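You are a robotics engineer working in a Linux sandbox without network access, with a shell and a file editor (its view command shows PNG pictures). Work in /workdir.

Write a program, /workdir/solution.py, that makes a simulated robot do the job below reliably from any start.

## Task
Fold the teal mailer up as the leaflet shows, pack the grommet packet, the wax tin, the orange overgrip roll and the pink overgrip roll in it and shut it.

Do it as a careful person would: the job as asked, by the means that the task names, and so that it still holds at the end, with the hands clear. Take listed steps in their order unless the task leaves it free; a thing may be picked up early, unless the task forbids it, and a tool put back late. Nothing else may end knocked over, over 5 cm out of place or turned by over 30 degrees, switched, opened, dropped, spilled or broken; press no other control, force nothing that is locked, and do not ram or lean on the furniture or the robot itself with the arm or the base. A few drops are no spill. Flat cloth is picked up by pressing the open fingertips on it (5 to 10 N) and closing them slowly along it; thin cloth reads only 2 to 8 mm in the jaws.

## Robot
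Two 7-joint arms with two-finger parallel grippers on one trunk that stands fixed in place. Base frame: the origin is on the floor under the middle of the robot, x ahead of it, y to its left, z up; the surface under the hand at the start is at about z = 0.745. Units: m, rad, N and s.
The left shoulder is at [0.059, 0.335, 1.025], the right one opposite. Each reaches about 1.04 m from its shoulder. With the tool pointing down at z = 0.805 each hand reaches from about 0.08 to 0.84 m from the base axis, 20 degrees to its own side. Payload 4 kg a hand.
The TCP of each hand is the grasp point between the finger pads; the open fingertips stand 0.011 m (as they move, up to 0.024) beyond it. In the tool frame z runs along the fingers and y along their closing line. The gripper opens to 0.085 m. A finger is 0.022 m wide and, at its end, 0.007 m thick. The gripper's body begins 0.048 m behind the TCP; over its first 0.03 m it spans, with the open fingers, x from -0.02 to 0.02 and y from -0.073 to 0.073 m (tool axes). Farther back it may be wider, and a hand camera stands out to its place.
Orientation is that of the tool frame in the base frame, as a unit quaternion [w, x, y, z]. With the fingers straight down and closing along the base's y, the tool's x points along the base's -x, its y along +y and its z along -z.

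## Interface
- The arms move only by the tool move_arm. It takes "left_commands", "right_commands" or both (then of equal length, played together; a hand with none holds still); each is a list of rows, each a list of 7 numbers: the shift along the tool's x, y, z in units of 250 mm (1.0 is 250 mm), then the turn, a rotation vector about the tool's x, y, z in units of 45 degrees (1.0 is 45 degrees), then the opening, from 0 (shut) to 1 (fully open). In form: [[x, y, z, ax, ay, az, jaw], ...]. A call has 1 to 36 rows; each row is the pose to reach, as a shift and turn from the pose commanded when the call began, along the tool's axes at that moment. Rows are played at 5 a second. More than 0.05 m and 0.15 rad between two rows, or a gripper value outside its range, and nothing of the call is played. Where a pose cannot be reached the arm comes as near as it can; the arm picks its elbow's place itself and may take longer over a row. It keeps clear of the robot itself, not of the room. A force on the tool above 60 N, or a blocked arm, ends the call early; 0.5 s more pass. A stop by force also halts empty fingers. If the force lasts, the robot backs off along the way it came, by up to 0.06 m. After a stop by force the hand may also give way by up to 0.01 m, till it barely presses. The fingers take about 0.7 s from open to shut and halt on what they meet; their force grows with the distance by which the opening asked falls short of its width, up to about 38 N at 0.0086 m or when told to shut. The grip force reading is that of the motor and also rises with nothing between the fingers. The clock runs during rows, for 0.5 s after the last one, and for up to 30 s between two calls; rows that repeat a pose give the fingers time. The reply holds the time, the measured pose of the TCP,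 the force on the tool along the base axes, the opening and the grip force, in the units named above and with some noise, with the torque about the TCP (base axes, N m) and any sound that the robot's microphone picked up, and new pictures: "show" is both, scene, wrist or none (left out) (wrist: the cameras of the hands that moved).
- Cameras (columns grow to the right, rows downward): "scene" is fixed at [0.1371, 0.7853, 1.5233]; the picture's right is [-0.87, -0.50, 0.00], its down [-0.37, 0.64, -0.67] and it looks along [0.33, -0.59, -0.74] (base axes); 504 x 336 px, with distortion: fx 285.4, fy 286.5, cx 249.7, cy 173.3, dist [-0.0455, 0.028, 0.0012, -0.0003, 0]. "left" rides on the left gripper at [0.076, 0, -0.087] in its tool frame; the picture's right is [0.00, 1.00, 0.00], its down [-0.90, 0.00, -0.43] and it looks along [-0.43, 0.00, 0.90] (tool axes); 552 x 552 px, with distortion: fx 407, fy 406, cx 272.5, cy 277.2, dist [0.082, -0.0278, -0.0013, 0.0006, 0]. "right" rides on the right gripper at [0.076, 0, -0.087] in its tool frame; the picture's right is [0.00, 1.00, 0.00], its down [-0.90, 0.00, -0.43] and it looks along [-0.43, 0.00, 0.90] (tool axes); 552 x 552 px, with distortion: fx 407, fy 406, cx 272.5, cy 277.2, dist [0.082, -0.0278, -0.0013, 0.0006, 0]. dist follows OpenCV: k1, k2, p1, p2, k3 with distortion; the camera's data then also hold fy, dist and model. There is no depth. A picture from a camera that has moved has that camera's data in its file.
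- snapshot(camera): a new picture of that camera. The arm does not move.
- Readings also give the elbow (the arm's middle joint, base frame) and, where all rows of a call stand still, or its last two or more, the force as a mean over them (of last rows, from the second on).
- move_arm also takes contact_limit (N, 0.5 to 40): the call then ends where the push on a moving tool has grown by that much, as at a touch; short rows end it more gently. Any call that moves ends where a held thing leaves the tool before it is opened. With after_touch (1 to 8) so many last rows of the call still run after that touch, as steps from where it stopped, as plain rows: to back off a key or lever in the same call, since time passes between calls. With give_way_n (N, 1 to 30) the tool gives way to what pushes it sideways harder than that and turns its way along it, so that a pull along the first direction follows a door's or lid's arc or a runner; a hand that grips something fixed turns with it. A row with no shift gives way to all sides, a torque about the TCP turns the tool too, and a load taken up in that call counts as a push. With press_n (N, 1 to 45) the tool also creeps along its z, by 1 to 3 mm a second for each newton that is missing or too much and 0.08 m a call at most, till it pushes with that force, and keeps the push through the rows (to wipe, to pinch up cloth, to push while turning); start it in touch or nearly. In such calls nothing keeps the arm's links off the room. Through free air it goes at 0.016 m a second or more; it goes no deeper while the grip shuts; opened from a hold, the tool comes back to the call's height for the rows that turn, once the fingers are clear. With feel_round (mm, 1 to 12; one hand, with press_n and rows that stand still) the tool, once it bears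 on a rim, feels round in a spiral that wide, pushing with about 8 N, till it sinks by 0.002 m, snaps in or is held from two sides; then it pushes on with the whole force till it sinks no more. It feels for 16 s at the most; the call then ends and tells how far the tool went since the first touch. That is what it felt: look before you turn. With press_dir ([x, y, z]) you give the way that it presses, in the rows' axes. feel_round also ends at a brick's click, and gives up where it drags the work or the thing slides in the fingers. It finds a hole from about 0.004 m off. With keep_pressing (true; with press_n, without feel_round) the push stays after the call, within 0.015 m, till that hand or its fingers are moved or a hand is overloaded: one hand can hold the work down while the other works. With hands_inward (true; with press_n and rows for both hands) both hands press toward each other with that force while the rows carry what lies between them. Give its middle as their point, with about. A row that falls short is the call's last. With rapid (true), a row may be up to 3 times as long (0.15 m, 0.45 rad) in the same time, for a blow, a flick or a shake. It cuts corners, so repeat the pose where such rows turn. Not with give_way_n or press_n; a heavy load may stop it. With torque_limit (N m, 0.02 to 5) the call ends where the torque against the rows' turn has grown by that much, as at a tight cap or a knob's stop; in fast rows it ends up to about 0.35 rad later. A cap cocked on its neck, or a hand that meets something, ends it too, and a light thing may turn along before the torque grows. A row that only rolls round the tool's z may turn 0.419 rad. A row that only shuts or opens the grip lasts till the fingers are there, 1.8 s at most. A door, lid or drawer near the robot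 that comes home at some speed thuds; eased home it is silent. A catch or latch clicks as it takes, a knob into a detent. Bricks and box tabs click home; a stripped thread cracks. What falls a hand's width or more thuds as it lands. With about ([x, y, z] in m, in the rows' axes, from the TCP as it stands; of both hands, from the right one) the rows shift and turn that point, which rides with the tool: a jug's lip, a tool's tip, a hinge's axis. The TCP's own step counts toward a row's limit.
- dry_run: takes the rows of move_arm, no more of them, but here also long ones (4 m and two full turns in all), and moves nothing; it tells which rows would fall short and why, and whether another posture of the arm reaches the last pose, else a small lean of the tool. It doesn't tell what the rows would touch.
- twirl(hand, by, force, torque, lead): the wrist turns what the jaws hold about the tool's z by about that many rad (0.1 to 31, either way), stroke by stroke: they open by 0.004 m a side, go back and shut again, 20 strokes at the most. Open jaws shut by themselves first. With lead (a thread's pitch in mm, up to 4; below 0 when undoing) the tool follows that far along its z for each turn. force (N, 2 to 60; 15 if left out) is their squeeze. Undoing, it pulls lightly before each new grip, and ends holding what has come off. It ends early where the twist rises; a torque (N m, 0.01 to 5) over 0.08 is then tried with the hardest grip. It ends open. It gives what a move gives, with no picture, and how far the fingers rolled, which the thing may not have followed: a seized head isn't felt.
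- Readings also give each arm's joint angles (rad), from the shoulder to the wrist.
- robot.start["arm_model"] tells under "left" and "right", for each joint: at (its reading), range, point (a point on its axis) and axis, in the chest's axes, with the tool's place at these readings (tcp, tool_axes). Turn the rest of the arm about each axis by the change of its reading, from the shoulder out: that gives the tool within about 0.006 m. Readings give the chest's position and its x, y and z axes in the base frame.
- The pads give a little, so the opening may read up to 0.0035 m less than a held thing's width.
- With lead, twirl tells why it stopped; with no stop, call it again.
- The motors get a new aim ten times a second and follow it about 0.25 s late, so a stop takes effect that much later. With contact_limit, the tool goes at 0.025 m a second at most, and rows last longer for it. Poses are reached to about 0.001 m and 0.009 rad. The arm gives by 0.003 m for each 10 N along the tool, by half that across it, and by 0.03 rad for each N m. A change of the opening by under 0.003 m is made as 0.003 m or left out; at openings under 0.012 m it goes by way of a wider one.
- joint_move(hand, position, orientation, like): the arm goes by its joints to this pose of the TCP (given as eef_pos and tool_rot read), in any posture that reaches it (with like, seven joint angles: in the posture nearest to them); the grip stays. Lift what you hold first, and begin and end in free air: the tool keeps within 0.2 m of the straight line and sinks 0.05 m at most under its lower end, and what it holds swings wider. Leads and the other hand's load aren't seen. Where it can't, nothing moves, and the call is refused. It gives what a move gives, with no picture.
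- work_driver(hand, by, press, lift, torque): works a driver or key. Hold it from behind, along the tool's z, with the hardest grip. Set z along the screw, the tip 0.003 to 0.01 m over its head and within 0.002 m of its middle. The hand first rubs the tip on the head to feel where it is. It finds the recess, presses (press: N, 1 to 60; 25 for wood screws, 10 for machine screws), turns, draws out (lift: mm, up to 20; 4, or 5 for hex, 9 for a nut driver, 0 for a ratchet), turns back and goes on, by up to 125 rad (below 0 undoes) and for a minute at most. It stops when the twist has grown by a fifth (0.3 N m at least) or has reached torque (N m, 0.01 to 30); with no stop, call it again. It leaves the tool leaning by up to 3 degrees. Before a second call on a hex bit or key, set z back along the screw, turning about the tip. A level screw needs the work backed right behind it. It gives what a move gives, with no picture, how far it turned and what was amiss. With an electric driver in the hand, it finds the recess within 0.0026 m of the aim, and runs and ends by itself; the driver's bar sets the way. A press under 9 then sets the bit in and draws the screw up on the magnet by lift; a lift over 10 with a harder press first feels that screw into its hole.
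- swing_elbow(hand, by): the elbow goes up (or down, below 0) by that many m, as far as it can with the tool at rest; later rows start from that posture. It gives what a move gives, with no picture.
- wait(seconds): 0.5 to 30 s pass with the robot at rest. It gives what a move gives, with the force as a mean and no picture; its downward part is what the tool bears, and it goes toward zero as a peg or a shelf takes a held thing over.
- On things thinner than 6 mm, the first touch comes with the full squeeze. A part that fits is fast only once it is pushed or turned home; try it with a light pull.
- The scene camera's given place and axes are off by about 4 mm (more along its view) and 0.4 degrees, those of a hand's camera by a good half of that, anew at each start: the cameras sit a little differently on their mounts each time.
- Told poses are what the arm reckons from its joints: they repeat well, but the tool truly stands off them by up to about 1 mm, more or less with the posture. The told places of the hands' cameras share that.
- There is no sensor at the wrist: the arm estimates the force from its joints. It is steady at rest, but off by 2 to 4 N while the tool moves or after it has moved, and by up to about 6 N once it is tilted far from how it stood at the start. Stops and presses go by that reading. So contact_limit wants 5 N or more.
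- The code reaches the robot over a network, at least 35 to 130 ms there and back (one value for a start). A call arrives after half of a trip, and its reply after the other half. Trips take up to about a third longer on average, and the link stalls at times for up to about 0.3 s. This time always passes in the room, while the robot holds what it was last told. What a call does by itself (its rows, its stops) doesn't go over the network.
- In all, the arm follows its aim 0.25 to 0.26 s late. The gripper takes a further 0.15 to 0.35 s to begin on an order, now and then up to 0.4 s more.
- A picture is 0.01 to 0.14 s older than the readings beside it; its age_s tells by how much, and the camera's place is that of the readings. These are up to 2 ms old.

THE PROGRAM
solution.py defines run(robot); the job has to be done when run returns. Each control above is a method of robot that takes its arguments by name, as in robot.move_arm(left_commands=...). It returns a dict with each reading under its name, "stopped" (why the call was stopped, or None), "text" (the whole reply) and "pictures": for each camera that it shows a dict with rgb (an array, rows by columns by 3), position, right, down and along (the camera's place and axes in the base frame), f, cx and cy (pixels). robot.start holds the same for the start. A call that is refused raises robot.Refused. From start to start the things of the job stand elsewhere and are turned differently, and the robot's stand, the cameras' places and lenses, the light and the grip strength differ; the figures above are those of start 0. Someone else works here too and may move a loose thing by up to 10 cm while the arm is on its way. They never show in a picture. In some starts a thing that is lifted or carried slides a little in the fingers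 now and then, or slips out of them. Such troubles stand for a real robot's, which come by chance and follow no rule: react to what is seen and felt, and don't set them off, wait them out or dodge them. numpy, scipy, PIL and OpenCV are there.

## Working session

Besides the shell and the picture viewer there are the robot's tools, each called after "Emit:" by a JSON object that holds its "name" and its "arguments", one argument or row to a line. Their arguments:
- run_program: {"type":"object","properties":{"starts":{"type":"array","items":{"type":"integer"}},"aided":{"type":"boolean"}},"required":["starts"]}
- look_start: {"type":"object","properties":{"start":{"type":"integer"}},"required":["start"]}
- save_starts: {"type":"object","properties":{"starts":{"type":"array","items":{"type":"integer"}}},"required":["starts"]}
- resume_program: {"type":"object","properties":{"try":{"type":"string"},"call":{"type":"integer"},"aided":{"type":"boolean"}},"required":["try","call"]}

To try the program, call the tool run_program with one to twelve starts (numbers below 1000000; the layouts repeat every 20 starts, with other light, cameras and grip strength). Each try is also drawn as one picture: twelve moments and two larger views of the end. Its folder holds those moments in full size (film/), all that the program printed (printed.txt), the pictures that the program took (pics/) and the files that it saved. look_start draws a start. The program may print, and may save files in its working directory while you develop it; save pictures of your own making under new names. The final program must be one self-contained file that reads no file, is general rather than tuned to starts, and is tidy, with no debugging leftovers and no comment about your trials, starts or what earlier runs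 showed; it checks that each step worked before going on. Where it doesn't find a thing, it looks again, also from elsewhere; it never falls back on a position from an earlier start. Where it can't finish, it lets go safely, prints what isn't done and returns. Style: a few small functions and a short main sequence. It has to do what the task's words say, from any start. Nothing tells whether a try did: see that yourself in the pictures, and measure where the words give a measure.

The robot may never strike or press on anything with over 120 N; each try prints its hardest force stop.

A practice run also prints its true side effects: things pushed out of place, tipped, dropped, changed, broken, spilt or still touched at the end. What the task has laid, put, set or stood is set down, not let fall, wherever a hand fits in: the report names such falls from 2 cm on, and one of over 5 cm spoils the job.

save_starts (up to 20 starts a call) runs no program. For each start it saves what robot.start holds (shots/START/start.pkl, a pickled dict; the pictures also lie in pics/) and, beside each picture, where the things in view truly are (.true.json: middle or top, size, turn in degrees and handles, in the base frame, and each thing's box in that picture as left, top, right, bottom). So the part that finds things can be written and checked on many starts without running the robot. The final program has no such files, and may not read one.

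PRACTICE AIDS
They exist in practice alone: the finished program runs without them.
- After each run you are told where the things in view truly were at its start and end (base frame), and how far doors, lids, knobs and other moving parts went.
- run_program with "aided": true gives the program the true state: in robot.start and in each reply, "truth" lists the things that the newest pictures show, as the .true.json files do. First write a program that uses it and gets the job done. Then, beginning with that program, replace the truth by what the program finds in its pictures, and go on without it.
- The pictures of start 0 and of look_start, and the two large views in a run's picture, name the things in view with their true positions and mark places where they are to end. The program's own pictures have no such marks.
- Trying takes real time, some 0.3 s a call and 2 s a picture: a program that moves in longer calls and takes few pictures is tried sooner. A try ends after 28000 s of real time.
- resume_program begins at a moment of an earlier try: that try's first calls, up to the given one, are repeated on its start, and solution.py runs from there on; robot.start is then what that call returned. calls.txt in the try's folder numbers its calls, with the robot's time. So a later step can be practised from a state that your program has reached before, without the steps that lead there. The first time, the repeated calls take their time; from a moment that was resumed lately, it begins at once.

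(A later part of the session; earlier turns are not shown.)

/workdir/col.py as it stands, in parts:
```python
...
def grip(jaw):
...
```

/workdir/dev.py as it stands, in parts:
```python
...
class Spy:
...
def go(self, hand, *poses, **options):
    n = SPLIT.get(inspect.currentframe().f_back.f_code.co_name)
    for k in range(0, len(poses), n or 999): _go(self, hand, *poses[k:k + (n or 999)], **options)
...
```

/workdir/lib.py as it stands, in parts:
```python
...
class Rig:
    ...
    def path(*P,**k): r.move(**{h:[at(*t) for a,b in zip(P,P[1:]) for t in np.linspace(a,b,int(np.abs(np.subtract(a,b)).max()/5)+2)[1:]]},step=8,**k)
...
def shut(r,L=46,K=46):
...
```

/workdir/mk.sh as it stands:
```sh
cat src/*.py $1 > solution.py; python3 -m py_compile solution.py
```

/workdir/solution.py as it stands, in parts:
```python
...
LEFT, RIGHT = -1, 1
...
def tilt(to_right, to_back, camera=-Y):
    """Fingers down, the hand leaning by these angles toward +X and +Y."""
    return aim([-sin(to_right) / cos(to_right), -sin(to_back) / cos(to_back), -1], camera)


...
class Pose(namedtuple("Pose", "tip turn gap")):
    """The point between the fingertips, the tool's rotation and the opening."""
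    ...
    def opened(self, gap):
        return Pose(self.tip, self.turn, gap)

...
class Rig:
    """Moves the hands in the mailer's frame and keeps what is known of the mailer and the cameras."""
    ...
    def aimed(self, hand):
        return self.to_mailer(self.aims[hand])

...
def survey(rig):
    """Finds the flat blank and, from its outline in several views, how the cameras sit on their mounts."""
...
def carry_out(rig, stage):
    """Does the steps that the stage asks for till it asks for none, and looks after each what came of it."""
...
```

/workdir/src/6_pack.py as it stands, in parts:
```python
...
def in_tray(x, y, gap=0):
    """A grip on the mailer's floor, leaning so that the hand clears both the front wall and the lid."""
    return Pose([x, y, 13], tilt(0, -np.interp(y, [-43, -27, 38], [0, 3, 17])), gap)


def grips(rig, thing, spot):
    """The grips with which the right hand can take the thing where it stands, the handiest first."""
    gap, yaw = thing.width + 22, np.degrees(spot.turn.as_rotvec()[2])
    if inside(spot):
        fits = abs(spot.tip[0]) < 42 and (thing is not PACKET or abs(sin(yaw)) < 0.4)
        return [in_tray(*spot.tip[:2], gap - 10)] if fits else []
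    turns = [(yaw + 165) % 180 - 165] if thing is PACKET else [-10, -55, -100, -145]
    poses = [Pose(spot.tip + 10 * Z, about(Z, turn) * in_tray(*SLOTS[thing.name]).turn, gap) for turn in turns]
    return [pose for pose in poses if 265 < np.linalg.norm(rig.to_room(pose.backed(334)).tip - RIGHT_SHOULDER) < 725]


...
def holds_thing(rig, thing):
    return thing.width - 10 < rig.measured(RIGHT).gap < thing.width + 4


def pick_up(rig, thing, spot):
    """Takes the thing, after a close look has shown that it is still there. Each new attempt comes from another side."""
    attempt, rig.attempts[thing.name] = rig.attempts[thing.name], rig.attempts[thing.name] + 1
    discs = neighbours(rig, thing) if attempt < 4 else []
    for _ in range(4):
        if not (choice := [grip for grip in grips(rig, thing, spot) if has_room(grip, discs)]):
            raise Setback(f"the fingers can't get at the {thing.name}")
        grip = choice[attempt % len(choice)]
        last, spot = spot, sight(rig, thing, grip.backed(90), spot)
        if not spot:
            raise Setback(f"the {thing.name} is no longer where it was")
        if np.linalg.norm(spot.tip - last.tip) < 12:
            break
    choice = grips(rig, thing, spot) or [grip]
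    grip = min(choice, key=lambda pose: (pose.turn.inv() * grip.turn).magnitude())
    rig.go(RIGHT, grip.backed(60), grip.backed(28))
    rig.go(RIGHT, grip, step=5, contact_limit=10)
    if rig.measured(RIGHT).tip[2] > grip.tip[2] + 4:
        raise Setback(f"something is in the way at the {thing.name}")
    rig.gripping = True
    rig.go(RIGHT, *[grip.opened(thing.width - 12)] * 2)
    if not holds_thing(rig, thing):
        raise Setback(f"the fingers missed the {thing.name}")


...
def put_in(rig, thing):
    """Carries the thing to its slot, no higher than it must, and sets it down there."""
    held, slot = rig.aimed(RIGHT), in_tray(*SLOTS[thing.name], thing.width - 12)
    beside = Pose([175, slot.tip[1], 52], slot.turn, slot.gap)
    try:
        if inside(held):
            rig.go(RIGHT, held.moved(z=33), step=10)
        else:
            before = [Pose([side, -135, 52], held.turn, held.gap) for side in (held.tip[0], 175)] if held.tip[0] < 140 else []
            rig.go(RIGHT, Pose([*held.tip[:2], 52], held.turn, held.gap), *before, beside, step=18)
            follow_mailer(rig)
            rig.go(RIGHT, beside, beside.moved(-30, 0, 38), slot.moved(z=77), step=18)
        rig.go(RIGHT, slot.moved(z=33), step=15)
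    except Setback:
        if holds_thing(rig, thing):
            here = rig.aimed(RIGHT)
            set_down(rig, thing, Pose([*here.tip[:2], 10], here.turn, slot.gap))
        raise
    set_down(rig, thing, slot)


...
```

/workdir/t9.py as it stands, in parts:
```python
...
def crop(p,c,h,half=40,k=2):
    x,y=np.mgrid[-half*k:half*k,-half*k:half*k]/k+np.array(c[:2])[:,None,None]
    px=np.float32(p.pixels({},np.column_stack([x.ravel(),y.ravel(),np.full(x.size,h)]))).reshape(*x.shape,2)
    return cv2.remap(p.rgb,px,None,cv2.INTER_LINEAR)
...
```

View /tmp/m1189.png

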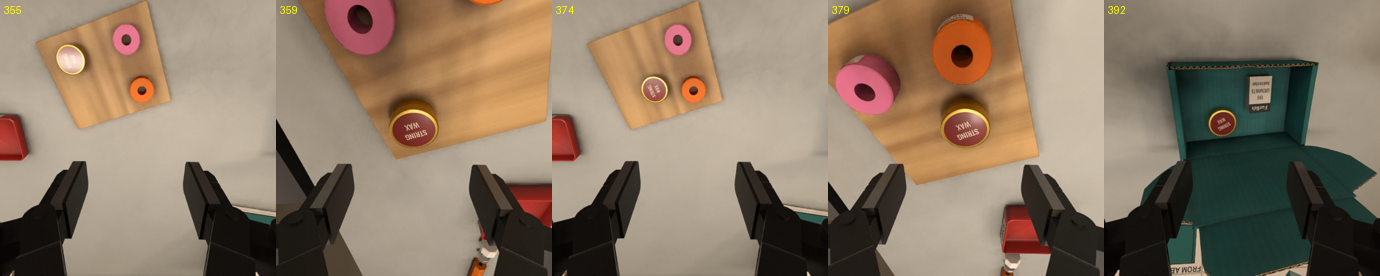

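```bash
cd /workdir && python3 - <<'E'
import re
p='src/6_pack.py'; s=open(p).read()
s=s.replace("return Pose([x, y, 13], tilt(","return Pose([x, y, 10], tilt(")
s=s.replace("Pose(spot.tip + 10 * Z, about","Pose(spot.tip + 6 * Z, about")
s=s.replace('''"""The grips with which the right hand can take the thing where it stands, the handiest first."""''','''"""The grips with which the right hand can take the thing, the handiest first: low ones, as it may lie askew."""''')
s=s.replace("slot.tip[1], 52]","slot.tip[1], 48]").replace("-135, 52]","-135, 48]").replace("held.tip[:2], 52]","held.tip[:2], 48]")
s=s.replace("Pose([*here.tip[:2], 10], here.turn","Pose([*here.tip[:2], 7], here.turn")
s=s.replace("tip[2] > grip.tip[2] + 4:","tip[2] > max(grip.tip[2] + 4, 16):")
s=s.replace("rig.go(RIGHT, *[grip.opened(thing.width - 12)] * 2)","rig.go(RIGHT, *[rig.aimed(RIGHT).opened(thing.width - 12)] * 2)")
s=s.replace("< thing.width + 4","< thing.width + 8")
open(p,'w').write(s)
E
diff src/6_pack.py src_074/6_pack.py
sh mk.sh dev.py; cat >> solution.py <<E
RESUME = $(cat st1000.json)
PACKED = ['grommet packet']; MAXSET = 5
def run(robot):
    rig = Rig(Spy(robot)); survey(rig); rig.attempts['wax tin'] = 1
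    with suppress(SystemExit): carry_out(rig, packing)
E
```

```text
33c33
<     return Pose([x, y, 10], tilt(0, -np.interp(y, [-43, -27, 38], [0, 3, 17])), gap)
---
>     return Pose([x, y, 13], tilt(0, -np.interp(y, [-43, -27, 38], [0, 3, 17])), gap)
37c37
<     """The grips with which the right hand can take the thing, the handiest first: low ones, as it may lie askew."""
---
>     """The grips with which the right hand can take the thing where it stands, the handiest first."""
43c43
<     poses = [Pose(spot.tip + 6 * Z, about(Z, turn) * in_tray(*SLOTS[thing.name]).turn, gap) for turn in turns]
---
>     poses = [Pose(spot.tip + 10 * Z, about(Z, turn) * in_tray(*SLOTS[thing.name]).turn, gap) for turn in turns]
65c65
<     return thing.width - 10 < rig.measured(RIGHT).gap < thing.width + 8
---
>     return thing.width - 10 < rig.measured(RIGHT).gap < thing.width + 4
85c85
<     if rig.measured(RIGHT).tip[2] > max(grip.tip[2] + 4, 16):
---
>     if rig.measured(RIGHT).tip[2] > grip.tip[2] + 4:
88c88
<     rig.go(RIGHT, *[rig.aimed(RIGHT).opened(thing.width - 12)] * 2)
---
>     rig.go(RIGHT, *[grip.opened(thing.width - 12)] * 2)
112c112
<     beside = Pose([175, slot.tip[1], 48], slot.turn, slot.gap)
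---
>     beside = Pose([175, slot.tip[1], 52], slot.turn, slot.gap)
117,118c117,118
<             before = [Pose([side, -135, 48], held.turn, held.gap) for side in (held.tip[0], 175)] if held.tip[0] < 140 else []
<             rig.go(RIGHT, Pose([*held.tip[:2], 48], held.turn, held.gap), *before, beside, step=18)
---
>             before = [Pose([side, -135, 52], held.turn, held.gap) for side in (held.tip[0], 175)] if held.tip[0] < 140 else []
>             rig.go(RIGHT, Pose([*held.tip[:2], 52], held.turn, held.gap), *before, beside, step=18)
125c125
<             set_down(rig, thing, Pose([*here.tip[:2], 7], here.turn, slot.gap))
---
>             set_down(rig, thing, Pose([*here.tip[:2], 10], here.turn, slot.gap))
```

Emit:
{"name": "resume_program", "arguments": {
  "try": "074_start1000",
  "call": 312,
  "aided": true
}}

```text
start 1000: the program ran to its end; ended at 638 s after 86 calls; force stops 0; side effects: none; picture: runs/076_start1000/film.png
truly, at the start (base frame, m): teal mailer middle [0.356, 0.292, 0.746], turned -71.0 degrees; grommet packet middle [0.403, -0.127, 0.765], turned -50.0 degrees; teal mailer inside top [0.36, 0.293, 0.748], turned -71.0 degrees; wax tin middle [0.453, -0.195, 0.764], turned -54.0 degrees; orange overgrip roll middle [0.322, -0.187, 0.767], turned -54.0 degrees; pink overgrip roll middle [0.372, -0.254, 0.767], turned -34.0 degrees; order board middle [0.389, -0.189, 0.749], turned -54.0 degrees; teal mailer right back ear middle [0.49, 0.2, 0.746], turned to 0.0 degrees (shut 90.0, open 0.0); red scrap tray middle [0.491, -0.425, 0.759], turned -90.0 degrees; teal mailer back wall middle [0.449, 0.324, 0.746], turned to -0.0 degrees (shut 90.0, open 0.0); teal mailer right lid wing middle [0.579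, 0.246, 0.746], turned to 0.0 degrees (shut 90.0, open 0.0); teal mailer right outer wall middle [0.4, 0.164, 0.746], turned to 0.0 degrees (shut 90.0, open 0.0); teal mailer lid middle [0.54, 0.355, 0.746], turned to 0.0 degrees (shut 90.0, open 0.0); teal mailer right wall top middle [0.411, 0.131, 0.746], turned to 0.0 degrees (shut 90.0, open 0.0); teal mailer right inner wall middle [0.422, 0.099, 0.746], turned to 0.0 degrees (shut 90.0, open 0.0); teal mailer tuck flap middle [0.628, 0.385, 0.746], turned to -0.0 degrees (shut 90.0, open 0.0)
truly, at the end (base frame, m): teal mailer middle [0.438, 0.239, 0.746], turned -82.0 degrees; grommet packet middle [0.417, 0.268, 0.759], turned 98.0 degrees; teal mailer inside top [0.442, 0.24, 0.748], turned -82.0 degrees; wax tin middle [0.474, 0.21, 0.758], turned 5.0 degrees; orange overgrip roll middle [0.417, 0.204, 0.761], turned -44.0 degrees; pink overgrip roll middle [0.473, 0.276, 0.761], turned 22.0 degrees; teal mailer tuck flap middle [0.504, 0.249, 0.967], turned to 0.1 degrees (shut 90.0, open 0.0); teal mailer right lid wing middle [0.52, 0.134, 0.876], turned to -0.0 degrees (shut 90.0, open 0.0); teal mailer left lid wing middle [0.486, 0.363, 0.876], turned to 3.0 degrees (shut 90.0, open 0.0); teal mailer lid middle [0.504, 0.249, 0.874], turned to -1.0 degrees (shut 90.0, open 0.0); teal mailer right wall top middle [0.453, 0.14, 0.809], turned to 93.1 degrees (shut 90.0, open 0.0); teal mailer left wall top middle [0.424, 0.339, 0.809], turned to 92.6 degrees (shut 90.0, open 0.0); teal mailer right outer wall middle [0.453, 0.137, 0.778], turned to 89.6 degrees (shut 90.0, open 0.0); teal mailer left front ear middle [0.388, 0.333, 0.777], turned to 89.6 degrees (shut 90.0, open 0.0); teal mailer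 right inner wall middle [0.452, 0.144, 0.778], turned to 86.2 degrees (shut 90.0, open 0.0); teal mailer left outer wall middle [0.424, 0.342, 0.778], turned to 89.6 degrees (shut 90.0, open 0.0)
truly, parts that move: teal mailer right back ear turns from 90 (shut) to 0 (open) degrees: 0 at the start, -1.2 to 154 on the way, 89.6 at the end; teal mailer back wall turns from 90 (shut) to 0 (open) degrees: -0 at the start, -0.1 to 94.2 on the way, 90.7 at the end; teal mailer right lid wing turns from 90 (shut) to 0 (open) degrees: 0 at the start, 0 to 0.3 on the way, -0 at the end; teal mailer right outer wall turns from 90 (shut) to 0 (open) degrees: 0 at the start, 0 to 90.4 on the way, 89.6 at the end; teal mailer lid turns from 90 (shut) to 0 (open) degrees: 0 at the start, -1.1 to 4.1 on the way, -1 at the end; teal mailer right wall top turns from 90 (shut) to 0 (open) degrees: 0 at the start, 0 to 99.2 on the way, 93.1 at the end; teal mailer right inner wall turns from 90 (shut) to 0 (open) degrees: 0 at the start, 0 to 103.2 on the way, 86.2 at the end; teal mailer tuck flap turns from 90 (shut) to 0 (open) degrees: -0 at the start, -0 to 0.2 on the way, 0.1 at the end
```

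```bash
cd /workdir && cat runs/076_start1000/printed.txt; grep -E "pick_up|set_down|items|sight" runs/076_start1000/log.txt | cut -c1-230
```

```text
   items grommet -31,-17,14 y180 t0 | wax 354,-17,17 y32 t17 | orange 406,-174,22 y28 t0 | pink 479,-134,22 y48 t0
#10 sight:938 R[ 404 -120  298] d[-0.5 -0.4  0.6] g60 F[ 1 -1  2]
~~sight #12 wax tin (array([ 468.3, -114.7,    9. ]), 0) true [470, -114, 17, -50.0, 17] err [-1.7 -0.7  2.5]
#14 sight:938 R[335 -36 102] d[ 0.1 -0.1 -0.1] g70 F[ 0 -2  1]
~~sight #16 wax tin (array([ 469.2, -111.6,    9. ]), 0) true [470, -114, 17, -50.0, 17] err [-0.8  2.4  2.5]
#17 pick_up:1009 R[344 -26  42] d[-0.4  0.1 -0.1] g70 F[1 0 2]
#18 pick_up:1010 R[350 -22  14] d[-0.1  0.2 -0.6] g70 F[ 0 -1  2]
#19 pick_up:1014 R[350 -22  17] d[-0.3  0.   1.8] g50 F[ 1 -1  0]
#24 set_down:1029 R[32 27 20] d[-0.1 -0.3 12.8] g50 F[ 1 -1  1] stopped in row 8 (right hand): the force on the tool changed by as much as was asked; the commanded pose now lies on the row's line, as far along as the tool got
#25 set_down:1031 R[32 27 20] d[ 0.  -0.   0.3] g56 F[ 1 -2  2]
#26 set_down:1032 R[ 31  27 110] d[-0.6  0.3  0.1] g56 F[ 0 -1  1]
#27 sight:938 R[ 59 -22 241] d[0.3 1.2 0.2] g60 F[0 0 1]
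~~sight #29 wax tin (array([475.6, 210.5,  -0. ]), 0) true [474, 210, 13, 5.0, 0] err [ 1.6  0.5 -2.5]
   items grommet -31,-17,14 y180 t0 | wax 34,32,13 y87 t0 | orange 406,-174,22 y28 t0 | pink 479,-134,22 y48 t0
#36 sight:938 R[ 405 -119  297] d[ 0.  -0.1  0.1] g61 F[2 0 2]
~~sight #38 orange overgrip roll (array([ 323.4, -187.3,    9. ]), 0) true [322, -187, 22, -54.0, 0] err [ 1.4 -0.3  0. ]
#40 sight:938 R[ 403 -181  105] d[-0.3 -0.3  0. ] g67 F[ 0 -1  2]
~~sight #42 orange overgrip roll (array([ 322.8, -186.7,    9. ]), 0) true [322, -187, 22, -54.0, 0] err [0.8 0.3 0. ]
#43 pick_up:1009 R[ 403 -178   43] d[-0.7 -0.1 -0.1] g67 F[-1  1  2]
#44 pick_up:1010 R[ 403 -177   15] d[-0.2  0.3 -0.2] g67 F[-1  0  3]
#45 pick_up:1014 R[ 403 -177   16] d[-0.3 -0.1  1.2] g40 F[-1  0  1]
#50 set_down:1029 R[ 32 -27  10] d[-0.4 -0.3  3. ] g39 F[-2 -1  6]
#51 set_down:1031 R[ 32 -27   7] d[-0.   0.  -0.5] g52 F[ 1 -1  2]
#52 set_down:1032 R[ 32 -27 111] d[-0.4 -0.3  0.9] g52 F[-1  0  2]
#53 sight:938 R[ 59 -23 242] d[-0.3 -0.4  1.1] g60 F[ 0 -2  2]
~~sight #55 orange overgrip roll (array([418.3, 203.5,   0. ]), 0) true [417, 203, 16, -44.0, 0] err [ 1.3  0.5 -3. ]
   items grommet -31,-17,14 y180 t0 | wax 34,32,13 y87 t0 | orange 33,-26,16 y38 t0 | pink 479,-134,22 y48 t0
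#62 sight:938 R[ 405 -119  297] d[-0.3  0.3 -0.4] g60 F[ 0 -1  0]
~~sight #64 pink overgrip roll (array([ 373.5, -254.6,    9. ]), 0) true [372, -254, 22, -34.0, 0] err [ 1.5 -0.6  0. ]
#66 sight:938 R[ 457 -151  101] d[ 0.2  0.2 -0.3] g66 F[0 0 2]
~~sight #68 pink overgrip roll (array([ 373.1, -254.2,    9. ]), 0) true [372, -254, 22, -34.0, 0] err [ 1.1 -0.2  0. ]
#69 pick_up:1009 R[ 471 -142   41] d[-0.  -0.4 -0.4] g66 F[1 1 2]
#70 pick_up:1010 R[ 477 -137   15] d[-0.2 -0.4 -0.3] g66 F[0 1 1]
#71 pick_up:1014 R[ 477 -137   16] d[-0.1 -0.1  0.9] g39 F[ 1 -1  1]
#76 set_down:1029 R[-32  37  10] d[-0.2 -0.5  3.2] g39 F[ 1 -2  5]
#77 set_down:1031 R[-32  38   6] d[ 0.   0.2 -0.6] g51 F[ 2 -3  1]
#78 set_down:1032 R[-32  37 110] d[-0.2 -0.6 -0.4] g51 F[1 0 1]
#79 sight:938 R[ 59 -23 241] d[-0.   0.3  0.2] g61 F[0 0 2]
~~sight #81 pink overgrip roll (array([474.9, 276.3,   0. ]), 0) true [473, 276, 16, 22.0, 0] err [ 1.9  0.3 -3. ]
   items grommet -32,-17,14 y180 t0 | wax 34,32,13 y87 t0 | orange 32,-26,16 y38 t0 | pink -32,40,16 y104 t0
```

```bash
cd /workdir && sh mk.sh && python3 - <<'E'
from PIL import Image, ImageDraw
import glob, os
W=330
im=Image.new('RGB',(W*4,275*3))
for i,d in enumerate(sorted(glob.glob('runs/074_start*'))):
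    f=sorted(glob.glob(d+'/pics/*_right.png'))[-1]
    p=Image.open(f).convert('RGB').crop((110,60,440,335))
    ImageDraw.Draw(p).text((4,4),d[-4:]+' '+os.path.basename(f),fill=(255,0,0))
    im.paste(p,(W*(i%4),275*(i//4)))
im.save('/tmp/shut.png')
E
```

```text
(no output)
```

View /tmp/shut.png

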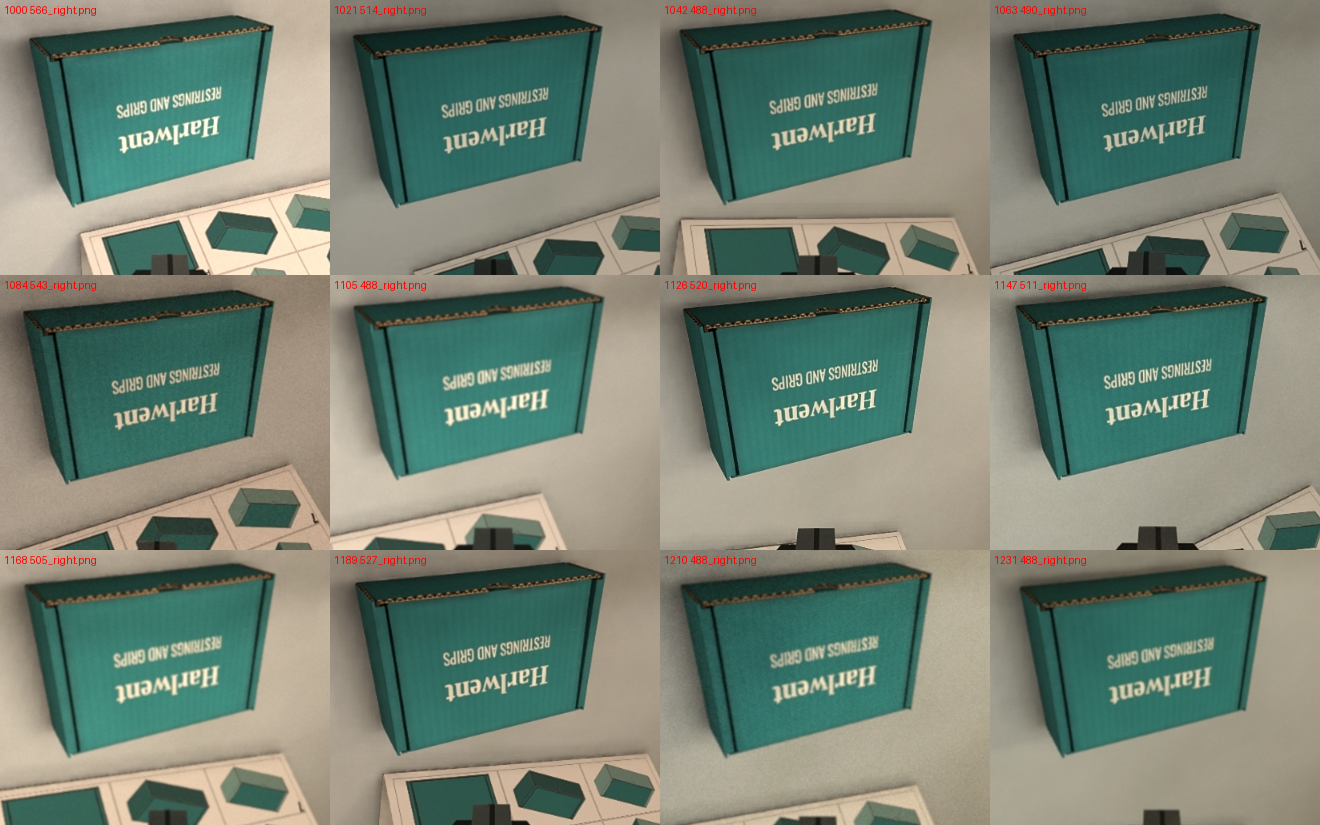

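```bash
cd /workdir && sh mk.sh && cp solution.py final_077.py && rm -rf src_077 && cp -r src src_077 && grep -c "dev logging" solution.py; python3 -c "import solution"
```

```text
0
```

Emit:
{"name": "run_program", "arguments": {
  "starts": [2012,2033,2054,2075,2096,2117,2138,2159,2180,2203,2227,2250]
}}

```text
start 2012: the program ran to its end; ended at 747 s after 464 calls; force stops 0; side effects: none; picture: runs/077_start2012/film.png
truly, at the start (base frame, m): teal mailer middle [0.365, 0.259, 0.746], turned -80.0 degrees; grommet packet middle [0.429, -0.137, 0.765], turned 100.0 degrees; teal mailer inside top [0.369, 0.26, 0.748], turned -80.0 degrees; wax tin middle [0.419, -0.053, 0.764], turned 96.0 degrees; orange overgrip roll middle [0.528, -0.126, 0.767], turned 96.0 degrees; pink overgrip roll middle [0.519, -0.042, 0.767], turned 116.0 degrees; teal mailer back wall middle [0.462, 0.276, 0.746], turned to -0.0 degrees (shut 90.0, open 0.0); order board middle [0.472, -0.09, 0.749], turned 96.0 degrees; teal mailer right back ear middle [0.483, 0.148, 0.746], turned to 0.0 degrees (shut 90.0, open 0.0); teal mailer lid middle [0.556, 0.293, 0.746], turned to 0.0 degrees (shut 90.0, open 0.0); teal mailer right lid wing middle [0.578, 0.18, 0.746], turned to 0.0 degrees (shut 90.0, open 0.0); teal mailer right outer wall middle [0.389, 0.126, 0.746], turned to 0.0 degrees (shut 90.0, open 0.0); teal mailer right wall top middle [0.395, 0.092, 0.746], turned to 0.0 degrees (shut 90.0, open 0.0); teal mailer tuck flap middle [0.648, 0.309, 0.746], turned to -0.0 degrees (shut 90.0, open 0.0); teal mailer left back ear middle [0.437, 0.404, 0.746], turned to 0.0 degrees (shut 90.0, open 0.0); teal mailer left lid wing middle [0.538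, 0.407, 0.746], turned to 0.0 degrees (shut 90.0, open 0.0)
truly, at the end (base frame, m): teal mailer middle [0.544, 0.164, 0.746], turned -86.0 degrees; teal mailer right wall top middle [0.55, 0.064, 0.809], turned to 90.8 degrees (shut 90.0, open 0.0); teal mailer left wall top middle [0.537, 0.264, 0.809], turned to 91.8 degrees (shut 90.0, open 0.0); teal mailer right lid wing middle [0.549, 0.071, 0.784], turned to 89.0 degrees (shut 90.0, open 0.0); teal mailer right front ear middle [0.513, 0.061, 0.777], turned to 89.6 degrees (shut 90.0, open 0.0); teal mailer left lid wing middle [0.537, 0.256, 0.784], turned to 89.0 degrees (shut 90.0, open 0.0); teal mailer right outer wall middle [0.551, 0.06, 0.778], turned to 89.6 degrees (shut 90.0, open 0.0); teal mailer left front ear middle [0.5, 0.261, 0.777], turned to 89.6 degrees (shut 90.0, open 0.0); teal mailer right inner wall middle [0.55, 0.067, 0.778], turned to 88.5 degrees (shut 90.0, open 0.0); teal mailer lid middle [0.544, 0.164, 0.808], turned to 90.6 degrees (shut 90.0, open 0.0); teal mailer left outer wall middle [0.537, 0.267, 0.778], turned to 89.6 degrees (shut 90.0, open 0.0); teal mailer left inner wall middle [0.537, 0.26, 0.778], turned to 87.6 degrees (shut 90.0, open 0.0); teal mailer front wall middle [0.477, 0.159, 0.778], turned to 89.1 degrees (shut 90.0, open 0.0); teal mailer tuck flap middle [0.48, 0.159, 0.778], turned to 89.0 degrees (shut 90.0, open 0.0); order board middle [0.472, -0.09, 0.749], turned 96.0 degrees; teal mailer back wall middle [0.61, 0.168, 0.778], turned to 91.1 degrees (shut 90.0, open 0.0)
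truly, parts that move: teal mailer back wall turns from 90 (shut) to 0 (open) degrees: -0 at the start, -0 to 95.9 on the way, 91.1 at the end; teal mailer right back ear turns from 90 (shut) to 0 (open) degrees: 0 at the start, -1.3 to 154.3 on the way, 89.6 at the end; teal mailer lid turns from 90 (shut) to 0 (open) degrees: 0 at the start, -2 to 90.6 on the way, 90.6 at the end; teal mailer right lid wing turns from 90 (shut) to 0 (open) degrees: 0 at the start, 0 to 90.6 on the way, 89 at the end; teal mailer right outer wall turns from 90 (shut) to 0 (open) degrees: 0 at the start, 0 to 90.4 on the way, 89.6 at the end; teal mailer right wall top turns from 90 (shut) to 0 (open) degrees: 0 at the start, 0 to 99.3 on the way, 90.8 at the end; teal mailer tuck flap turns from 90 (shut) to 0 (open) degrees: -0 at the start, -0 to 110.3 on the way, 89 at the end; teal mailer left back ear turns from 90 (shut) to 0 (open) degrees: 0 at the start, -1.3 to 155.4 on the way, 90 at the end
Setback in 'pack': the fingers missed the orange overgrip roll.
The mailer is folded, packed and shut.

start 2033: the program ran to its end; ended at 763 s after 458 calls; force stops 0; side effects: none; picture: runs/077_start2033/film.png
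truly, at the start (base frame, m): teal mailer middle [0.365, 0.25, 0.746], turned -101.0 degrees; grommet packet middle [0.425, -0.108, 0.765], turned 8.0 degrees; teal mailer inside top [0.368, 0.249, 0.748], turned -101.0 degrees; wax tin middle [0.509, -0.102, 0.764], turned 4.0 degrees; orange overgrip roll middle [0.431, -0.208, 0.767], turned 4.0 degrees; pink overgrip roll middle [0.515, -0.202, 0.767], turned 24.0 degrees; teal mailer lid middle [0.555, 0.212, 0.746], turned to 0.0 degrees (shut 90.0, open 0.0); teal mailer back wall middle [0.461, 0.231, 0.746], turned to -0.0 degrees (shut 90.0, open 0.0); order board middle [0.47, -0.153, 0.749], turned 4.0 degrees; teal mailer right lid wing middle [0.534, 0.098, 0.746], turned to 0.0 degrees (shut 90.0, open 0.0); teal mailer right back ear middle [0.434, 0.104, 0.746], turned to 0.0 degrees (shut 90.0, open 0.0); teal mailer tuck flap middle [0.646, 0.194, 0.746], turned to -0.0 degrees (shut 90.0, open 0.0); teal mailer left lid wing middle [0.579, 0.325, 0.746], turned to 0.0 degrees (shut 90.0, open 0.0); teal mailer left back ear middle [0.485, 0.358, 0.746], turned to 0.0 degrees (shut 90.0, open 0.0); teal mailer right outer wall middle [0.338, 0.117, 0.746], turned to 0.0 degrees (shut 90.0, open 0.0); teal mailer right wall top middle [0.331, 0.083, 0.746], turned to 0.0 degrees (shut 90.0, open 0.0)
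truly, at the end (base frame, m): teal mailer middle [0.543, 0.164, 0.746], turned -86.0 degrees; teal mailer right wall top middle [0.55, 0.064, 0.809], turned to 93.1 degrees (shut 90.0, open 0.0); teal mailer left wall top middle [0.537, 0.264, 0.809], turned to 91.5 degrees (shut 90.0, open 0.0); teal mailer right lid wing middle [0.549, 0.071, 0.785], turned to 89.0 degrees (shut 90.0, open 0.0); teal mailer right front ear middle [0.513, 0.061, 0.777], turned to 89.6 degrees (shut 90.0, open 0.0); teal mailer left lid wing middle [0.536, 0.256, 0.785], turned to 89.0 degrees (shut 90.0, open 0.0); teal mailer lid middle [0.544, 0.164, 0.809], turned to 89.8 degrees (shut 90.0, open 0.0); teal mailer left front ear middle [0.5, 0.261, 0.777], turned to 89.6 degrees (shut 90.0, open 0.0); teal mailer right outer wall middle [0.55, 0.06, 0.778], turned to 89.6 degrees (shut 90.0, open 0.0); teal mailer right inner wall middle [0.55, 0.067, 0.778], turned to 86.3 degrees (shut 90.0, open 0.0); teal mailer left outer wall middle [0.536, 0.267, 0.778], turned to 89.6 degrees (shut 90.0, open 0.0); teal mailer left inner wall middle [0.537, 0.26, 0.778], turned to 87.9 degrees (shut 90.0, open 0.0); teal mailer tuck flap middle [0.48, 0.159, 0.779], turned to 89.8 degrees (shut 90.0, open 0.0); teal mailer front wall middle [0.477, 0.159, 0.778], turned to 89.1 degrees (shut 90.0, open 0.0); teal mailer back wall middle [0.609, 0.168, 0.778], turned to 91.0 degrees (shut 90.0, open 0.0); order board middle [0.47, -0.153, 0.749], turned 4.0 degrees
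truly, parts that move: teal mailer lid turns from 90 (shut) to 0 (open) degrees: 0 at the start, -2.7 to 89.8 on the way, 89.8 at the end; teal mailer back wall turns from 90 (shut) to 0 (open) degrees: -0 at the start, -0.1 to 93.8 on the way, 91 at the end; teal mailer right lid wing turns from 90 (shut) to 0 (open) degrees: 0 at the start, -0.2 to 90.4 on the way, 89 at the end; teal mailer right back ear turns from 90 (shut) to 0 (open) degrees: 0 at the start, -1.3 to 153.6 on the way, 89.6 at the end; teal mailer tuck flap turns from 90 (shut) to 0 (open) degrees: -0 at the start, -0 to 113.3 on the way, 89.8 at the end; teal mailer left lid wing turns from 90 (shut) to 0 (open) degrees: 0 at the start, 0 to 90.8 on the way, 89 at the end; teal mailer left back ear turns from 90 (shut) to 0 (open) degrees: 0 at the start, -1.3 to 155.7 on the way, 89.7 at the end; teal mailer right outer wall turns from 90 (shut) to 0 (open) degrees: 0 at the start, 0 to 90.4 on the way, 89.6 at the end
The mailer is folded, packed and shut.

start 2054: the program ran to its end; ended at 764 s after 444 calls; force stops 0; side effects: none; picture: runs/077_start2054/film.png
truly, at the start (base frame, m): teal mailer middle [0.359, 0.202, 0.746], turned -91.0 degrees; grommet packet middle [0.38, -0.124, 0.765], turned -99.0 degrees; teal mailer inside top [0.363, 0.202, 0.748], turned -91.0 degrees; wax tin middle [0.361, -0.206, 0.764], turned -103.0 degrees; orange overgrip roll middle [0.282, -0.101, 0.767], turned -103.0 degrees; pink overgrip roll middle [0.263, -0.183, 0.767], turned -83.0 degrees; teal mailer lid middle [0.553, 0.197, 0.746], turned to 0.0 degrees (shut 90.0, open 0.0); teal mailer back wall middle [0.457, 0.199, 0.746], turned to -0.0 degrees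 (shut 90.0, open 0.0); teal mailer right lid wing middle [0.552, 0.081, 0.746], turned to 0.0 degrees (shut 90.0, open 0.0); teal mailer left lid wing middle [0.558, 0.312, 0.746], turned to 0.0 degrees (shut 90.0, open 0.0); teal mailer right back ear middle [0.452, 0.07, 0.746], turned to 0.0 degrees (shut 90.0, open 0.0); teal mailer tuck flap middle [0.646, 0.194, 0.746], turned to -0.0 degrees (shut 90.0, open 0.0); order board middle [0.324, -0.154, 0.749], turned -103.0 degrees; teal mailer left back ear middle [0.459, 0.329, 0.746], turned to 0.0 degrees (shut 90.0, open 0.0); teal mailer right outer wall middle [0.355, 0.067, 0.746], turned to 0.0 degrees (shut 90.0, open 0.0); teal mailer left outer wall middle [0.362, 0.337, 0.746], turned to 0.0 degrees (shut 90.0, open 0.0)
truly, at the end (base frame, m): teal mailer middle [0.542, 0.162, 0.746], turned -86.0 degrees; teal mailer right wall top middle [0.549, 0.062, 0.809], turned to 92.1 degrees (shut 90.0, open 0.0); teal mailer left wall top middle [0.535, 0.262, 0.809], turned to 92.2 degrees (shut 90.0, open 0.0); teal mailer right lid wing middle [0.548, 0.07, 0.784], turned to 89.0 degrees (shut 90.0, open 0.0); teal mailer right front ear middle [0.512, 0.06, 0.777], turned to 89.6 degrees (shut 90.0, open 0.0); teal mailer left lid wing middle [0.535, 0.254, 0.784], turned to 89.0 degrees (shut 90.0, open 0.0); teal mailer left front ear middle [0.498, 0.259, 0.777], turned to 89.6 degrees (shut 90.0, open 0.0); teal mailer lid middle [0.542, 0.162, 0.808], turned to 90.3 degrees (shut 90.0, open 0.0); teal mailer right outer wall middle [0.549, 0.059, 0.778], turned to 89.6 degrees (shut 90.0, open 0.0); teal mailer right inner wall middle [0.549, 0.066, 0.778], turned to 87.2 degrees (shut 90.0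, open 0.0); teal mailer left outer wall middle [0.535, 0.265, 0.778], turned to 89.6 degrees (shut 90.0, open 0.0); teal mailer left inner wall middle [0.535, 0.258, 0.778], turned to 87.2 degrees (shut 90.0, open 0.0); teal mailer tuck flap middle [0.478, 0.158, 0.778], turned to 89.3 degrees (shut 90.0, open 0.0); teal mailer front wall middle [0.475, 0.157, 0.778], turned to 89.1 degrees (shut 90.0, open 0.0); teal mailer back wall middle [0.608, 0.166, 0.778], turned to 91.2 degrees (shut 90.0, open 0.0); order board middle [0.324, -0.154, 0.749], turned -103.0 degrees
truly, parts that move: teal mailer lid turns from 90 (shut) to 0 (open) degrees: 0 at the start, -1.7 to 90.3 on the way, 90.3 at the end; teal mailer back wall turns from 90 (shut) to 0 (open) degrees: -0 at the start, -0.1 to 93.5 on the way, 91.2 at the end; teal mailer right lid wing turns from 90 (shut) to 0 (open) degrees: 0 at the start, 0 to 90.8 on the way, 89 at the end; teal mailer left lid wing turns from 90 (shut) to 0 (open) degrees: 0 at the start, 0 to 91.1 on the way, 89 at the end; teal mailer right back ear turns from 90 (shut) to 0 (open) degrees: 0 at the start, -1.2 to 153.2 on the way, 89.6 at the end; teal mailer tuck flap turns from 90 (shut) to 0 (open) degrees: -0 at the start, -0 to 111.2 on the way, 89.3 at the end; teal mailer left back ear turns from 90 (shut) to 0 (open) degrees: 0 at the start, -1.2 to 156.4 on the way, 90 at the end; teal mailer right outer wall turns from 90 (shut) to 0 (open) degrees: 0 at the start, 0 to 90.7 on the way, 89.6 at the end
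The mailer is folded, packed and shut.

start 2075: the program ran to its end; ended at 721 s after 445 calls; force stops 0; side effects: none; picture: runs/077_start2075/film.png
truly, at the start (base frame, m): teal mailer middle [0.361, 0.267, 0.746], turned -93.0 degrees; grommet packet middle [0.406, -0.172, 0.765], turned 98.0 degrees; teal mailer inside top [0.365, 0.266, 0.748], turned -93.0 degrees; wax tin middle [0.401, -0.088, 0.764], turned 94.0 degrees; orange overgrip roll middle [0.506, -0.165, 0.767], turned 94.0 degrees; pink overgrip roll middle [0.501, -0.082, 0.767], turned 114.0 degrees; teal mailer back wall middle [0.459, 0.261, 0.746], turned to -0.0 degrees (shut 90.0, open 0.0); teal mailer lid middle [0.555, 0.255, 0.746], turned to 0.0 degrees (shut 90.0, open 0.0); teal mailer right lid wing middle [0.55, 0.14, 0.746], turned to 0.0 degrees (shut 90.0, open 0.0); teal mailer right back ear middle [0.45, 0.131, 0.746], turned to 0.0 degrees (shut 90.0, open 0.0); teal mailer tuck flap middle [0.647, 0.25, 0.746], turned to -0.0 degrees (shut 90.0, open 0.0); teal mailer left lid wing middle [0.563, 0.371, 0.746], turned to 0.0 degrees (shut 90.0, open 0.0); teal mailer left back ear middle [0.465, 0.391, 0.746], turned to 0.0 degrees (shut 90.0, open 0.0); teal mailer right outer wall middle [0.353, 0.132, 0.746], turned to 0.0 degrees (shut 90.0, open 0.0); order board middle [0.452, -0.127, 0.749], turned 94.0 degrees; teal mailer right wall top middle [0.351, 0.097, 0.746], turned to 0.0 degrees (shut 90.0, open 0.0)
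truly, at the end (base frame, m): teal mailer middle [0.544, 0.164, 0.746], turned -86.0 degrees; teal mailer right wall top middle [0.55, 0.064, 0.809], turned to 92.3 degrees (shut 90.0, open 0.0); teal mailer left wall top middle [0.537, 0.264, 0.809], turned to 90.8 degrees (shut 90.0, open 0.0); teal mailer right lid wing middle [0.55, 0.071, 0.785], turned to 89.0 degrees (shut 90.0, open 0.0); teal mailer right front ear middle [0.514, 0.061, 0.777], turned to 89.6 degrees (shut 90.0, open 0.0); teal mailer left lid wing middle [0.537, 0.256, 0.785], turned to 89.0 degrees (shut 90.0, open 0.0); teal mailer left front ear middle [0.5, 0.261, 0.777], turned to 89.6 degrees (shut 90.0, open 0.0); teal mailer lid middle [0.544, 0.164, 0.808], turned to 90.5 degrees (shut 90.0, open 0.0); teal mailer right outer wall middle [0.551, 0.06, 0.778], turned to 89.6 degrees (shut 90.0, open 0.0); teal mailer right inner wall middle [0.55, 0.067, 0.778], turned to 87.0 degrees (shut 90.0, open 0.0); teal mailer left outer wall middle [0.536, 0.267, 0.778], turned to 89.6 degrees (shut 90.0, open 0.0); teal mailer left inner wall middle [0.537, 0.26, 0.778], turned to 88.6 degrees (shut 90.0, open 0.0); teal mailer tuck flap middle [0.48, 0.159, 0.779], turned to 89.1 degrees (shut 90.0, open 0.0); teal mailer front wall middle [0.477, 0.159, 0.778], turned to 89.3 degrees (shut 90.0, open 0.0); teal mailer back wall middle [0.61, 0.168, 0.778], turned to 90.6 degrees (shut 90.0, open 0.0); order board middle [0.452, -0.127, 0.749], turned 94.0 degrees
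truly, parts that move: teal mailer back wall turns from 90 (shut) to 0 (open) degrees: -0 at the start, -0.1 to 94.5 on the way, 90.6 at the end; teal mailer lid turns from 90 (shut) to 0 (open) degrees: 0 at the start, -3.2 to 90.5 on the way, 90.5 at the end; teal mailer right lid wing turns from 90 (shut) to 0 (open) degrees: 0 at the start, 0 to 90.9 on the way, 89 at the end; teal mailer right back ear turns from 90 (shut) to 0 (open) degrees: 0 at the start, -1.2 to 153.5 on the way, 89.6 at the end; teal mailer tuck flap turns from 90 (shut) to 0 (open) degrees: -0 at the start, -0 to 112.3 on the way, 89.1 at the end; teal mailer left lid wing turns from 90 (shut) to 0 (open) degrees: 0 at the start, 0 to 90.6 on the way, 89 at the end; teal mailer left back ear turns from 90 (shut) to 0 (open) degrees: 0 at the start, -1.2 to 156.8 on the way, 90 at the end; teal mailer right outer wall turns from 90 (shut) to 0 (open) degrees: 0 at the start, 0 to 90.4 on the way, 89.6 at the end
The mailer is folded, packed and shut.

start 2096: the program ran to its end; ended at 747 s after 445 calls; force stops 0; side effects: none; picture: runs/077_start2096/film.png
truly, at the start (base frame, m): teal mailer middle [0.357, 0.196, 0.746], turned -90.0 degrees; grommet packet middle [0.316, -0.123, 0.765], turned -3.0 degrees; teal mailer inside top [0.361, 0.196, 0.748], turned -90.0 degrees; wax tin middle [0.4, -0.133, 0.764], turned -7.0 degrees; orange overgrip roll middle [0.305, -0.222, 0.767], turned -7.0 degrees; pink overgrip roll middle [0.388, -0.232, 0.767], turned 13.0 degrees; teal mailer lid middle [0.552, 0.197, 0.746], turned to 0.0 degrees (shut 90.0, open 0.0); teal mailer back wall middle [0.455, 0.196, 0.746], turned to -0.0 degrees (shut 90.0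, open 0.0); teal mailer right lid wing middle [0.554, 0.081, 0.746], turned to 0.0 degrees (shut 90.0, open 0.0); teal mailer left lid wing middle [0.553, 0.312, 0.746], turned to 0.0 degrees (shut 90.0, open 0.0); teal mailer right back ear middle [0.454, 0.067, 0.746], turned to 0.0 degrees (shut 90.0, open 0.0); teal mailer tuck flap middle [0.644, 0.197, 0.746], turned to -0.0 degrees (shut 90.0, open 0.0); teal mailer left back ear middle [0.454, 0.326, 0.746], turned to 0.0 degrees (shut 90.0, open 0.0); order board middle [0.352, -0.175, 0.749], turned -7.0 degrees; mailer leaflet middle [0.794, 0.224, 0.878], turned -88.0 degrees; teal mailer right outer wall middle [0.358, 0.061, 0.746], turned to 0.0 degrees (shut 90.0, open 0.0)
truly, at the end (base frame, m): teal mailer middle [0.543, 0.163, 0.746], turned -86.0 degrees; teal mailer right wall top middle [0.55, 0.063, 0.809], turned to 92.4 degrees (shut 90.0, open 0.0); teal mailer left wall top middle [0.536, 0.263, 0.809], turned to 92.3 degrees (shut 90.0, open 0.0); teal mailer right lid wing middle [0.549, 0.071, 0.784], turned to 89.0 degrees (shut 90.0, open 0.0); teal mailer right front ear middle [0.513, 0.061, 0.777], turned to 89.6 degrees (shut 90.0, open 0.0); teal mailer left lid wing middle [0.536, 0.256, 0.784], turned to 89.0 degrees (shut 90.0, open 0.0); teal mailer right outer wall middle [0.55, 0.06, 0.778], turned to 89.6 degrees (shut 90.0, open 0.0); teal mailer left front ear middle [0.499, 0.261, 0.777], turned to 89.6 degrees (shut 90.0, open 0.0); teal mailer lid middle [0.543, 0.163, 0.808], turned to 90.3 degrees (shut 90.0, open 0.0); teal mailer right inner wall middle [0.55, 0.067, 0.778], turned to 86.9 degrees (shut 90.0, open 0.0); teal mailer left outer wall middle [0.536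, 0.267, 0.778], turned to 89.6 degrees (shut 90.0, open 0.0); teal mailer left inner wall middle [0.537, 0.26, 0.778], turned to 87.1 degrees (shut 90.0, open 0.0); teal mailer tuck flap middle [0.479, 0.159, 0.778], turned to 89.3 degrees (shut 90.0, open 0.0); teal mailer front wall middle [0.476, 0.159, 0.778], turned to 89.3 degrees (shut 90.0, open 0.0); teal mailer back wall middle [0.609, 0.168, 0.778], turned to 91.1 degrees (shut 90.0, open 0.0); mailer leaflet middle [0.794, 0.224, 0.878], turned -88.0 degrees
truly, parts that move: teal mailer lid turns from 90 (shut) to 0 (open) degrees: 0 at the start, -1.9 to 90.3 on the way, 90.3 at the end; teal mailer back wall turns from 90 (shut) to 0 (open) degrees: -0 at the start, -0.1 to 95.3 on the way, 91.1 at the end; teal mailer right lid wing turns from 90 (shut) to 0 (open) degrees: 0 at the start, 0 to 90.7 on the way, 89 at the end; teal mailer left lid wing turns from 90 (shut) to 0 (open) degrees: 0 at the start, 0 to 90.1 on the way, 89 at the end; teal mailer right back ear turns from 90 (shut) to 0 (open) degrees: 0 at the start, -1.3 to 152.4 on the way, 89.6 at the end; teal mailer tuck flap turns from 90 (shut) to 0 (open) degrees: -0 at the start, -0 to 112.3 on the way, 89.3 at the end; teal mailer left back ear turns from 90 (shut) to 0 (open) degrees: 0 at the start, -1.4 to 155.5 on the way, 89.8 at the end; teal mailer right outer wall turns from 90 (shut) to 0 (open) degrees: 0 at the start, 0 to 90.4 on the way, 89.6 at the end
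The mailer is folded, packed and shut.

start 2117: the program ran to its end; ended at 844 s after 473 calls; force stops 1, the hardest at 60 N; side effects: none; picture: runs/077_start2117/film.png
truly, at the start (base frame, m): teal mailer middle [0.366, 0.119, 0.746], turned -108.0 degrees; grommet packet middle [0.534, -0.302, 0.765], turned -154.0 degrees; teal mailer inside top [0.37, 0.118, 0.748], turned -108.0 degrees; wax tin middle [0.456, -0.333, 0.764], turned -158.0 degrees; orange overgrip roll middle [0.497, -0.209, 0.767], turned -158.0 degrees; pink overgrip roll middle [0.419, -0.24, 0.767], turned -138.0 degrees; teal mailer back wall middle [0.459, 0.088, 0.746], turned to -0.0 degrees (shut 90.0, open 0.0); teal mailer lid middle [0.551, 0.059, 0.746], turned to 0.0 degrees (shut 90.0, open 0.0); teal mailer left back ear middle [0.498, 0.212, 0.746], turned to 0.0 degrees (shut 90.0, open 0.0); teal mailer right back ear middle [0.418, -0.035, 0.746], turned to 0.0 degrees (shut 90.0, open 0.0); order board middle [0.477, -0.273, 0.749], turned -158.0 degrees; teal mailer left lid wing middle [0.588, 0.168, 0.746], turned to 0.0 degrees (shut 90.0, open 0.0); teal mailer left outer wall middle [0.408, 0.247, 0.746], turned to 0.0 degrees (shut 90.0, open 0.0); teal mailer right lid wing middle [0.517, -0.052, 0.746], turned to 0.0 degrees (shut 90.0, open 0.0); teal mailer right outer wall middle [0.324, -0.01, 0.746], turned to 0.0 degrees (shut 90.0, open 0.0); red scrap tray middle [0.491, -0.575, 0.759], turned -90.0 degrees
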